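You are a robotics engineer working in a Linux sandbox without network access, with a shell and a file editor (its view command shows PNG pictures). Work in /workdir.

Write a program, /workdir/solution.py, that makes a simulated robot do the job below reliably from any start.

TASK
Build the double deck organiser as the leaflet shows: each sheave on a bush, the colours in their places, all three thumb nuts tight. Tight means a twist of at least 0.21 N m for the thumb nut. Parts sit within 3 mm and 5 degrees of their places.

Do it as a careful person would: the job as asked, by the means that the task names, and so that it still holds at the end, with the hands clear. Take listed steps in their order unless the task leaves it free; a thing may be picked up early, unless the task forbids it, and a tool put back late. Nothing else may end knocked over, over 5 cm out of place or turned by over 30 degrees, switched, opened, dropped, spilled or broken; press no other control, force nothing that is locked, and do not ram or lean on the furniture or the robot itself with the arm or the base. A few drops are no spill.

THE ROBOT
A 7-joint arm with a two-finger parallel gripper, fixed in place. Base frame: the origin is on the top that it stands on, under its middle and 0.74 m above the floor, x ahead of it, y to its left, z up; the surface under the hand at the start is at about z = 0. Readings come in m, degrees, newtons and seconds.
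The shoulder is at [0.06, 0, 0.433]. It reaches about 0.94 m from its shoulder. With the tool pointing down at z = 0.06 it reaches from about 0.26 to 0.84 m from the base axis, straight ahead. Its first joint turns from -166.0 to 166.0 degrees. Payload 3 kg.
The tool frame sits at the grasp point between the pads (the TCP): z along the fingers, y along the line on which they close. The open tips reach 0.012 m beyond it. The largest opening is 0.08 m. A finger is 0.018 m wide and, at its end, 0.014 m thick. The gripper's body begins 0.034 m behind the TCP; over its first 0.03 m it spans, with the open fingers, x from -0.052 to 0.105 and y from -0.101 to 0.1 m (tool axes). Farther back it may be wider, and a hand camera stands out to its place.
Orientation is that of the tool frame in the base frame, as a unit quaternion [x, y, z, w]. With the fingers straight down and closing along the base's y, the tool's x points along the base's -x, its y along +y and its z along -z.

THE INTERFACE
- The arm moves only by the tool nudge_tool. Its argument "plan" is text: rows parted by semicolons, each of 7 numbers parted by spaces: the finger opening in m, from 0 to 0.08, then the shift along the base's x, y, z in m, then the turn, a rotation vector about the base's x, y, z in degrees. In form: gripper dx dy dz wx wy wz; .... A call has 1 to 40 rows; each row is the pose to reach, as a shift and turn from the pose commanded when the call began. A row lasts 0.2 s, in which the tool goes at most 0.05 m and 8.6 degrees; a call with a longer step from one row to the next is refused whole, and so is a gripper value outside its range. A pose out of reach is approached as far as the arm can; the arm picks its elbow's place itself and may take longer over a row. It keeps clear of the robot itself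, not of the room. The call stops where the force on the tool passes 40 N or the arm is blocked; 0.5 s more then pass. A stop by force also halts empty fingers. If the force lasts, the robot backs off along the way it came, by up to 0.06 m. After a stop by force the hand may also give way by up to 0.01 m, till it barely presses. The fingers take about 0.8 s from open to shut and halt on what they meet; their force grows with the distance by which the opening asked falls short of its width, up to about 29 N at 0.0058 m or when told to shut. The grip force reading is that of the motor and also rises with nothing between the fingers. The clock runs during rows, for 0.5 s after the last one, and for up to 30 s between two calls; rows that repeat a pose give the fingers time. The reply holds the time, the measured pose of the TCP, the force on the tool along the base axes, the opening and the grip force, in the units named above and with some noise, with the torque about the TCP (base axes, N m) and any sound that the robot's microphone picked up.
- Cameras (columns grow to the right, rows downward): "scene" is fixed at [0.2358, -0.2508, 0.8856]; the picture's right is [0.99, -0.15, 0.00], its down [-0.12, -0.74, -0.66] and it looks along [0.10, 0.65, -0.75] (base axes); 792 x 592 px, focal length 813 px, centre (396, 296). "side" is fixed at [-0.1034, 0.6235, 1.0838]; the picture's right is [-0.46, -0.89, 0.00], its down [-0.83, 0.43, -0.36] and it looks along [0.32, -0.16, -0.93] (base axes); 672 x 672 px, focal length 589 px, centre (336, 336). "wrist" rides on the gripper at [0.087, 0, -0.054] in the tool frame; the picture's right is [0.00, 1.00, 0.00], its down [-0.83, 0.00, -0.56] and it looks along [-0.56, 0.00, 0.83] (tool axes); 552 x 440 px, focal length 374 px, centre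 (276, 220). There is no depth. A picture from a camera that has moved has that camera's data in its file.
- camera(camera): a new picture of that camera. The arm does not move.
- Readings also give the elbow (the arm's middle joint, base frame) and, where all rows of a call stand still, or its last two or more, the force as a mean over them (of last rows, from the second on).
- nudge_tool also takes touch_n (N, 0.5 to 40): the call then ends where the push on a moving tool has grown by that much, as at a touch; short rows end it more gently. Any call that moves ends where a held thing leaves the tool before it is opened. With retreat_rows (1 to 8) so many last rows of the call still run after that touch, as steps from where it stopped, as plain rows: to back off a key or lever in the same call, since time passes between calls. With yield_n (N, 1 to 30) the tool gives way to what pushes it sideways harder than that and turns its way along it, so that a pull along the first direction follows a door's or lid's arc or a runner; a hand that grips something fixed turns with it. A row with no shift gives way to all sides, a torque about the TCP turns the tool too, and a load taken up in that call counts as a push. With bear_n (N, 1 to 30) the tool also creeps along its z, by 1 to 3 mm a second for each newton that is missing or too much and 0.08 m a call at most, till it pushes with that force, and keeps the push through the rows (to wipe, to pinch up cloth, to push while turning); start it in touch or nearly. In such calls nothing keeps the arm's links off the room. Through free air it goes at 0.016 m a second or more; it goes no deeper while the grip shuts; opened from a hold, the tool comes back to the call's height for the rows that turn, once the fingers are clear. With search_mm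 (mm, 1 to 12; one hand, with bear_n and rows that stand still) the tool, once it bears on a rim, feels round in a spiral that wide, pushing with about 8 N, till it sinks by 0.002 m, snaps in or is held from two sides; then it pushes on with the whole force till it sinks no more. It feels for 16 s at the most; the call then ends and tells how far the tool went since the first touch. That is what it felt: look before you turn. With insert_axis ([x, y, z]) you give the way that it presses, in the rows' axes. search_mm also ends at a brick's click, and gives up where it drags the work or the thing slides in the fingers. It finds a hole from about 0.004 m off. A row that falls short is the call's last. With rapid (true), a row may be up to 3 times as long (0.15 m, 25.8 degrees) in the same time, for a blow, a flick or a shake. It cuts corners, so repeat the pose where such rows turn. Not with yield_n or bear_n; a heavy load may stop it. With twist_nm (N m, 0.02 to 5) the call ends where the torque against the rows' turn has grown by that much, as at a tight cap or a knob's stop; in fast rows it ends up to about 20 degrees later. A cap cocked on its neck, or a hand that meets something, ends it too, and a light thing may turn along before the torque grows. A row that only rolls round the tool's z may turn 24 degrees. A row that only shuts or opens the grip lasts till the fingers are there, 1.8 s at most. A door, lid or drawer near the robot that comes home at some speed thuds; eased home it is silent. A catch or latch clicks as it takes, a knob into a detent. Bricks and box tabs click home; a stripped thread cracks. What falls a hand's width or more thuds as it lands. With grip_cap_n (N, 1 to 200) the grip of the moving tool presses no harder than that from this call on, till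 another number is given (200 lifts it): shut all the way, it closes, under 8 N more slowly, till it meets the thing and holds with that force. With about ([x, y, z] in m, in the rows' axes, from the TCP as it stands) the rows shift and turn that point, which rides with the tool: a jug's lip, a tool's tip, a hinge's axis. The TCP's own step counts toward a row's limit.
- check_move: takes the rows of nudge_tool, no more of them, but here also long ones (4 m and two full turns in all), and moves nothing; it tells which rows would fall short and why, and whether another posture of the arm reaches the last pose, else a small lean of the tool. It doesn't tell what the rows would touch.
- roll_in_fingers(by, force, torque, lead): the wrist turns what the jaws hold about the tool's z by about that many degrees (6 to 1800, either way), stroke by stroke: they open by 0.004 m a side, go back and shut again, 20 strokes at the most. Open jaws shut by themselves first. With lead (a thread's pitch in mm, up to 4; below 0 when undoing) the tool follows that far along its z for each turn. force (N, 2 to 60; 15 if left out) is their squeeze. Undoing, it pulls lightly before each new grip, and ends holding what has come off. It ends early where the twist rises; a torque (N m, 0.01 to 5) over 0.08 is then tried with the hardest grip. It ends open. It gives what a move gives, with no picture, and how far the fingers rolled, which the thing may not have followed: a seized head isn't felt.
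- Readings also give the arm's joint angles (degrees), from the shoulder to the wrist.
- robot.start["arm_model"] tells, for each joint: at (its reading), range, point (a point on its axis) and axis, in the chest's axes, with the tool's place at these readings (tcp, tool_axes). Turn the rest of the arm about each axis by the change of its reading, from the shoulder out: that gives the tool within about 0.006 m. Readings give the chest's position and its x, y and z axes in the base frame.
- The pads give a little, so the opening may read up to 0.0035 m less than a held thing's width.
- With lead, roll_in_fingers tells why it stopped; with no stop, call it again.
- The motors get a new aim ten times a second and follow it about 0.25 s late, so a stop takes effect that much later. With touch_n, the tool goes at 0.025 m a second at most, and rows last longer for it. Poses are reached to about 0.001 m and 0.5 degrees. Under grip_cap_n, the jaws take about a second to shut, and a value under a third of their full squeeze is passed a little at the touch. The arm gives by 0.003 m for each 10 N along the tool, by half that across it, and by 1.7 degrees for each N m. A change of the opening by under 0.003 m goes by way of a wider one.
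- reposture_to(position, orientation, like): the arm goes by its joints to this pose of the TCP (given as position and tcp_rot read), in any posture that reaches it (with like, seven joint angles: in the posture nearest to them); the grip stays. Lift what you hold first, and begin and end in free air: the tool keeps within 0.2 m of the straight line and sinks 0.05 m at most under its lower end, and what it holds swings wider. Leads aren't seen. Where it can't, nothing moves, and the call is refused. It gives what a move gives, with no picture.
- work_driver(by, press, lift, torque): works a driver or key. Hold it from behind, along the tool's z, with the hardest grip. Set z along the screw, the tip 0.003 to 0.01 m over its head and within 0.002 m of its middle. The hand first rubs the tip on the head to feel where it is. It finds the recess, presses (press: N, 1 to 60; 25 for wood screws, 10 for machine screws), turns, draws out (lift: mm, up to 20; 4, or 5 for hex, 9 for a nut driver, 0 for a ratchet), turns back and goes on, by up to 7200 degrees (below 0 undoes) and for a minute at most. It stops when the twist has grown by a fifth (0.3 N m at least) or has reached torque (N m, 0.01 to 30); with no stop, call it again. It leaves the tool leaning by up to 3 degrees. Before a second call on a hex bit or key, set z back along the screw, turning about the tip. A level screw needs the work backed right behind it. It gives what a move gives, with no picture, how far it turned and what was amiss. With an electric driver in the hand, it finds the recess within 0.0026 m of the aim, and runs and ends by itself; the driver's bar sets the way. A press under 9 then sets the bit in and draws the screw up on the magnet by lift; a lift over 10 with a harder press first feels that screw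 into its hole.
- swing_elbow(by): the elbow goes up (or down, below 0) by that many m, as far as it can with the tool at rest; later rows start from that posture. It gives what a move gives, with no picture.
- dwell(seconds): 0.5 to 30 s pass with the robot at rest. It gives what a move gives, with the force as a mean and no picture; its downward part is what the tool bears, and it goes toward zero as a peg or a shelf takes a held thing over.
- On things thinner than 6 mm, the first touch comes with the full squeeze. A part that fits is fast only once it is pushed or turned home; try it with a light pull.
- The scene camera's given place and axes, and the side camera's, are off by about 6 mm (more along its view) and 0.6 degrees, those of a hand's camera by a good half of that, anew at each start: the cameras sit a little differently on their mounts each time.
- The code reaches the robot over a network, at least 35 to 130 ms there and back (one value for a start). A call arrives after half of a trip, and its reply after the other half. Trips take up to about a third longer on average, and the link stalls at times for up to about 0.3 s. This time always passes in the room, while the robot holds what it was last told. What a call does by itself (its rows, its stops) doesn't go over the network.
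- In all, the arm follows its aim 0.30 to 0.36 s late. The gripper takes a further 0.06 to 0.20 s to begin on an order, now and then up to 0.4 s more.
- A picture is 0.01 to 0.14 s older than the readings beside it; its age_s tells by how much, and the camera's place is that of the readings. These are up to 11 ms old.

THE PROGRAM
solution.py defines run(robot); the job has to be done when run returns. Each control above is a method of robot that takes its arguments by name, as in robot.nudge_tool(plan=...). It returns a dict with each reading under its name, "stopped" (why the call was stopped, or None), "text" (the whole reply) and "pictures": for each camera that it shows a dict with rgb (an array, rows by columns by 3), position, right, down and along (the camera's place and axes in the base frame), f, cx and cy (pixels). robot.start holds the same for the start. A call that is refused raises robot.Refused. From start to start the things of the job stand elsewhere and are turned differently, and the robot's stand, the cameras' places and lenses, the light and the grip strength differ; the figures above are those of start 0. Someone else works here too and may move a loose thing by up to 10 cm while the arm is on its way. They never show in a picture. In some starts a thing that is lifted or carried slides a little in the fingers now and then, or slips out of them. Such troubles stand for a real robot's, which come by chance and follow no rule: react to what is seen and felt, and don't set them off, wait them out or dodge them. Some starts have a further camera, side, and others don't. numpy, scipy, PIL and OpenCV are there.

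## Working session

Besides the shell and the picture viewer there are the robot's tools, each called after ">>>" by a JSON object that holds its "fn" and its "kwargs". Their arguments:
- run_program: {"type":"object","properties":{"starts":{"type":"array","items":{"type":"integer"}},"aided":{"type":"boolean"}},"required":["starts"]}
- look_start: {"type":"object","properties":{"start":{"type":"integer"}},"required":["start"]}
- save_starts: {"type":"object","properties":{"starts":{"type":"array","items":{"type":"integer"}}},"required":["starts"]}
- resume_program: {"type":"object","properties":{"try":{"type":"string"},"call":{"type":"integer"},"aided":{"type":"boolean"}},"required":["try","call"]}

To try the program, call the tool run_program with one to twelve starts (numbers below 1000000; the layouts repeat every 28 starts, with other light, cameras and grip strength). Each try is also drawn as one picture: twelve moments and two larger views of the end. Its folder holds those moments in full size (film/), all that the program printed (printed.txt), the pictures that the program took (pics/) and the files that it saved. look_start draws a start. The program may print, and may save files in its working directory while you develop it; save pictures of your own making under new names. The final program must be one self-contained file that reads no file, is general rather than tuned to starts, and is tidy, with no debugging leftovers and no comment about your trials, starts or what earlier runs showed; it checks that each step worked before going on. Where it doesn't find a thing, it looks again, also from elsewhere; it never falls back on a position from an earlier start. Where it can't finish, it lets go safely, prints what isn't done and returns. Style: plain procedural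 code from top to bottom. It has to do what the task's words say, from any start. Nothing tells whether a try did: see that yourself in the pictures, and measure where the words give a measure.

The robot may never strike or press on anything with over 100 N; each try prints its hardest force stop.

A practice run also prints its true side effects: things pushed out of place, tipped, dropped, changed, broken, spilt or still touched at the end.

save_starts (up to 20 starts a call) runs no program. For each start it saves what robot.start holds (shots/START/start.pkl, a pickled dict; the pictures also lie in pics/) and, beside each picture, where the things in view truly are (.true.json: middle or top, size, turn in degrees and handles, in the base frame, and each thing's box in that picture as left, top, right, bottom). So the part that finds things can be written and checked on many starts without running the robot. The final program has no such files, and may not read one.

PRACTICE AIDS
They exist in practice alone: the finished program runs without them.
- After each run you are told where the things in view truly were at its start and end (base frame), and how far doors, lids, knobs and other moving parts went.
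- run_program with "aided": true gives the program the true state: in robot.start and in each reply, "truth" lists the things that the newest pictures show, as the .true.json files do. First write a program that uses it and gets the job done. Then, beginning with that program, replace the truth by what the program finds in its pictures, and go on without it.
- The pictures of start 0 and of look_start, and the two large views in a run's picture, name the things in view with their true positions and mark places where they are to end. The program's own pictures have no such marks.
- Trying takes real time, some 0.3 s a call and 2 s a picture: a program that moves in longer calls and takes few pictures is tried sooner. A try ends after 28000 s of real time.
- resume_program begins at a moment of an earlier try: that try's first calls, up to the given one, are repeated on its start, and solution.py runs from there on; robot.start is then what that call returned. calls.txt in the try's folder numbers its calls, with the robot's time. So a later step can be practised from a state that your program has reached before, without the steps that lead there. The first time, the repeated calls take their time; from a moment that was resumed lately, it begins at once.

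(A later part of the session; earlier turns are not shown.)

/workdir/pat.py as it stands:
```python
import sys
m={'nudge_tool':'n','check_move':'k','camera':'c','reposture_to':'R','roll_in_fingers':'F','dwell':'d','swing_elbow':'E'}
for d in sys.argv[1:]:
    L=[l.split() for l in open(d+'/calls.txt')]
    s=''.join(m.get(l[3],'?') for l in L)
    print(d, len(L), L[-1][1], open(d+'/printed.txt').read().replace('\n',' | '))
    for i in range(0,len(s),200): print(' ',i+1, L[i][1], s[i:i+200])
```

```bash
cd /workdir; cmp solution.py v/final_043.py && cmp solution.py runs/043_start238/solution.py && echo same; python3 pat.py runs/043_start238 | cut -c1-215
```

```text
same
runs/043_start238 2577 11484.6 the organiser is built and its nuts are tight | 
  1 1.6 nnkncknckncknckncknckncknckncknckncknckncknckncknckncknnncknncnkncknnnncnkncnnnnnnnnknncknnnncnkncnnnnnnnnnknncknnnncnkncnnnnnnnnknncknnnncnkncnnnnnnnnknnnnncknnnncnknnnncnnnnnnnnknnncknnnncnknncnnnnn
  201 321.7 nnnknncknnnncnkncnnnnnnnnknncknnnncnkncnnnnnnnnnknncknnnncnkncnnnnnnnnnknncknnnncnkncnnnnnnnnknncknnnncnkncnnnnnnnnknncknnnncnknnncnnnnnnnnknncknnnncnkncnnnnnnnnknncknnnncnkncnnnnnnnnknncknnnncnkncnnF
  401 741.5 FnnnnnnnnnnnnnnFnFnnnnnnnnnnnnnnFnFnnnnnnnnnnnnnnFnFnnnnnnnnnnnknckncknckncknckncknnnnnnnnnnnFnnnnnnnnnnnnnnFnFnnnnnnnnnnnnnnFnFnnnnnnnnnnnknckncknckncknckncknnnnnnnnnnnFnnnnnnnnnnnnnnFnFnnnnnnnnnnnnn
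  601 1779.6 nFnFnnnnnnnnnnnknckncknckncknckncknnnnnnnnnnnFnnnnnnnnnnnnnnFnFnnnnnnnnnnnnnnFnFnnnnnnnnnnnknckncknckncknckncknnnnnnnnnnnFnnnnnnnnnnnnnnFnFnnnnnnnnnnnnnnFnFnnnnnnnnnnnknckncknckncknckncknnnnnnnnnnnFnn
  801 2705.1 nnnnnnnnnnnnFnFnnnnnnnnnnnnnnFnFnnnnnnnnnnnknckncknckncknckncknnnnnnnnnnnFnnnnnnnnnnnnnnFnFnnnnnnnnnnnnnnFnFnnnnnnnnnnnknckncknckncknckncknnnnnnnnnnnFnnnnnnnnnnnnnnFnFnnnnnnnnnnnnnnFnFnnnnnnnnnnnknckn
  1001 3747.1 cknckncknckncknnnnnnnnnnnFnnnnnnnnnnnnnnFnFnnnnnnnnnnnnnnFnFnnnnnnnnnnnknckncknckncknckncknnnnnnnnnnnFnnnnnnnnnnnnnnFnFnnnnnnnnnnnnnnFnFnnnnnnnnnnnknckncknckncknckncknnnnnnnnnnnFnnnnnnnnnnnnnnFnFnnnnn
  1201 4680.4 nnnnnnnnnFnFnnnnnnnnnnnknckncknckncknckncknnnnnnnnnnnFnnnnnnnnnnnnnnFnFnnnnnnnnnnnnnnFnFnnnnnnnnnnnknckncknckncknckncknnnnnnnnnnnFnnnnnnnnnnnnnnFnFnnnnnnnnnnnnnnFnFnnnnnnnnnnnknckncknckncknckncknnnnnn
  1401 5615.9 nnnnnFnnnnnnnnnnnnnnFnFnnnnnnnnnnnnnnFnFnnnnnnnnnnnknckncknckncknckncknnnnnnnnnnnFnnnnnnnnnnnnnnFnFnnnnnnnnnnnnnnFnFnnnnnnnnnnnknckncknckncknckncknnnnnnnnnnnFnnnnnnnnnnnnnnFnFnnnnnnnnnnnnnnFnFnnnnnnnn
  1601 6659.9 nnnknckncknckncknckncknnnnnnnnnnnFnnnnnnnnnnnnnnFnFnnnnnnnnnnnnnnFnFnnnnnnnnnnnknckncknckncknckncknnnnnnnnnnnFnnnnnnnnnnnnnnFnFnnnnnnnnnnnnnnFnFnnnnnnnnnnnknckncknckncknckncknnnnnnnnnnnFnnnnnnnnnnnnnn
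  1801 7537.9 FnFnnnnnnnnnnnnnnFnFnnnnnnnnnnnknckncknckncknckncknnnnnnnnnnnFnnnnnnnnnnnnnnFnFnnnnnnnnnnnnnnFnFnnnnnnnnnnnknckncknckncknckncknnnnnnnnnnnFnnnnnnnnnnnnnnFnFnnnnnnnnnnnnnnFnFnnnnnnnnnnnknckncknckncknckn
  2001 8503.6 cknnnnnnnnnnnFnnnnnnnnnnnnnnFnFnnnnnnnnnnnnnnFnFnnnnnnnnnnnknckncknckncknckncknnnnnnnnnnnFnnnnnnnnnnnnnnFnFnnnnnnnnnnnnnnFnFnnnnnnnnnnnknckncknckncknckncknnnnnnnnnnnFnnnnnnnnnnnnnnFnFnnnnnnnnnnnnnnFnF
  2201 9551.2 nnnnnnnnnnnknckncknckncknckncknnnnnnnnnnnFnnnnnnnnnnnnnnFnFnnnnnnnnnnnnnnFnFnnnnnnnnnnnknckncknckncknckncknnnnnnnnnnnFnnnnnnnnnnnnnnFnFnnnnnnnnnnnnnnFnFnnnnnnnnnnnknckncknckncknckncknnnnnnnnnnnFnnnnnn
  2401 10361.0 nnnnnnnnFnFnnnnnnnnnnnnnnFnFnnnnnnnnnnnknckncknckncknckncknnnnnnnnnnnFnnnnnnnnnnnnnnFnFnnnnnnnnnnnnnnFnFFnnnnnnnnnnknncEknnnncnEkncnnFFFnnnnnnnnnnknncknnnncnkncnnnFFFnnnnnnnnnnn
```

View /workdir/runs/043_start238/film.png

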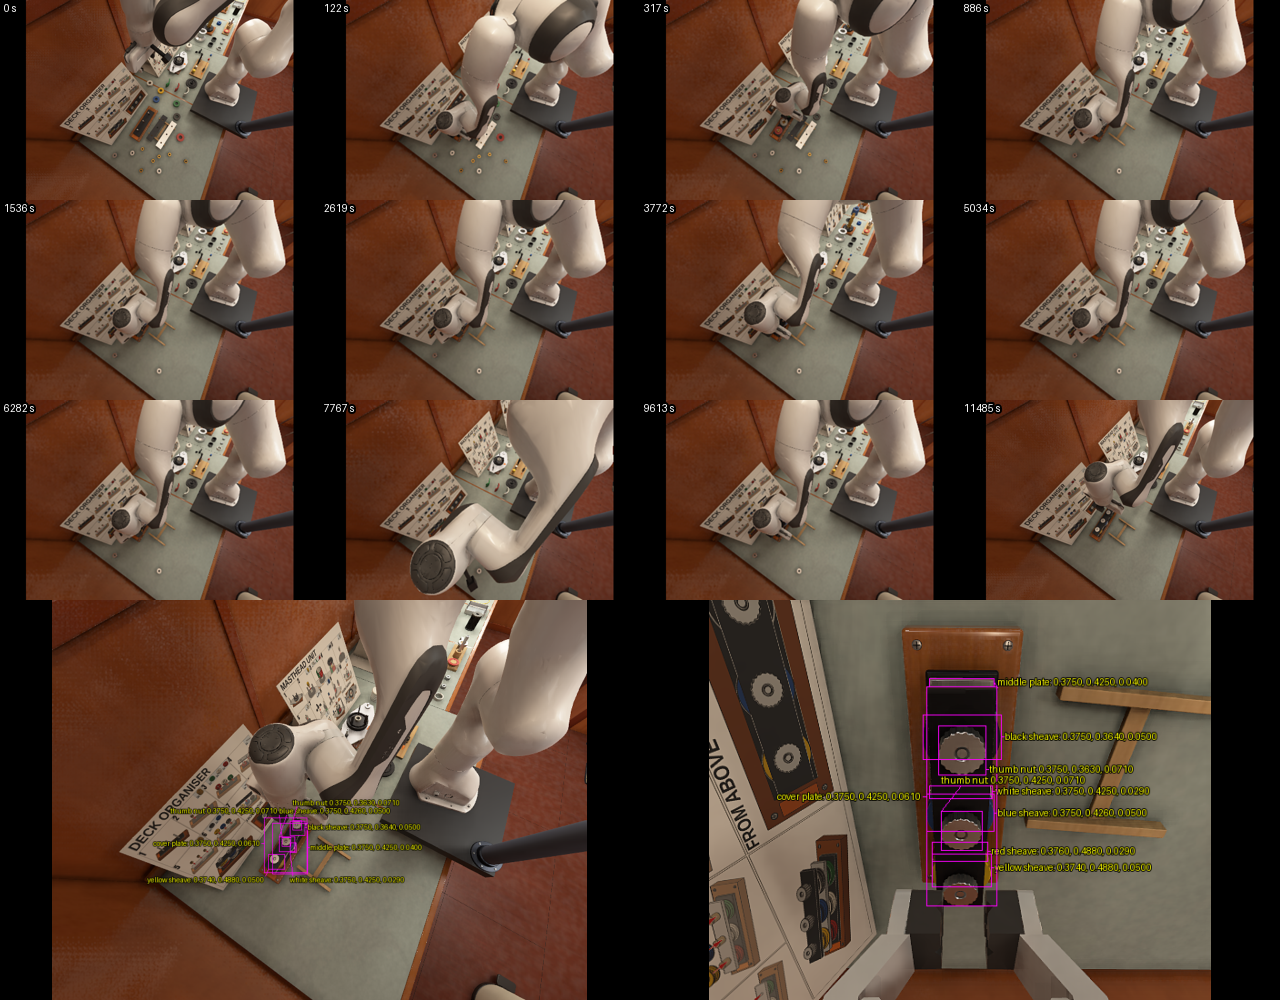

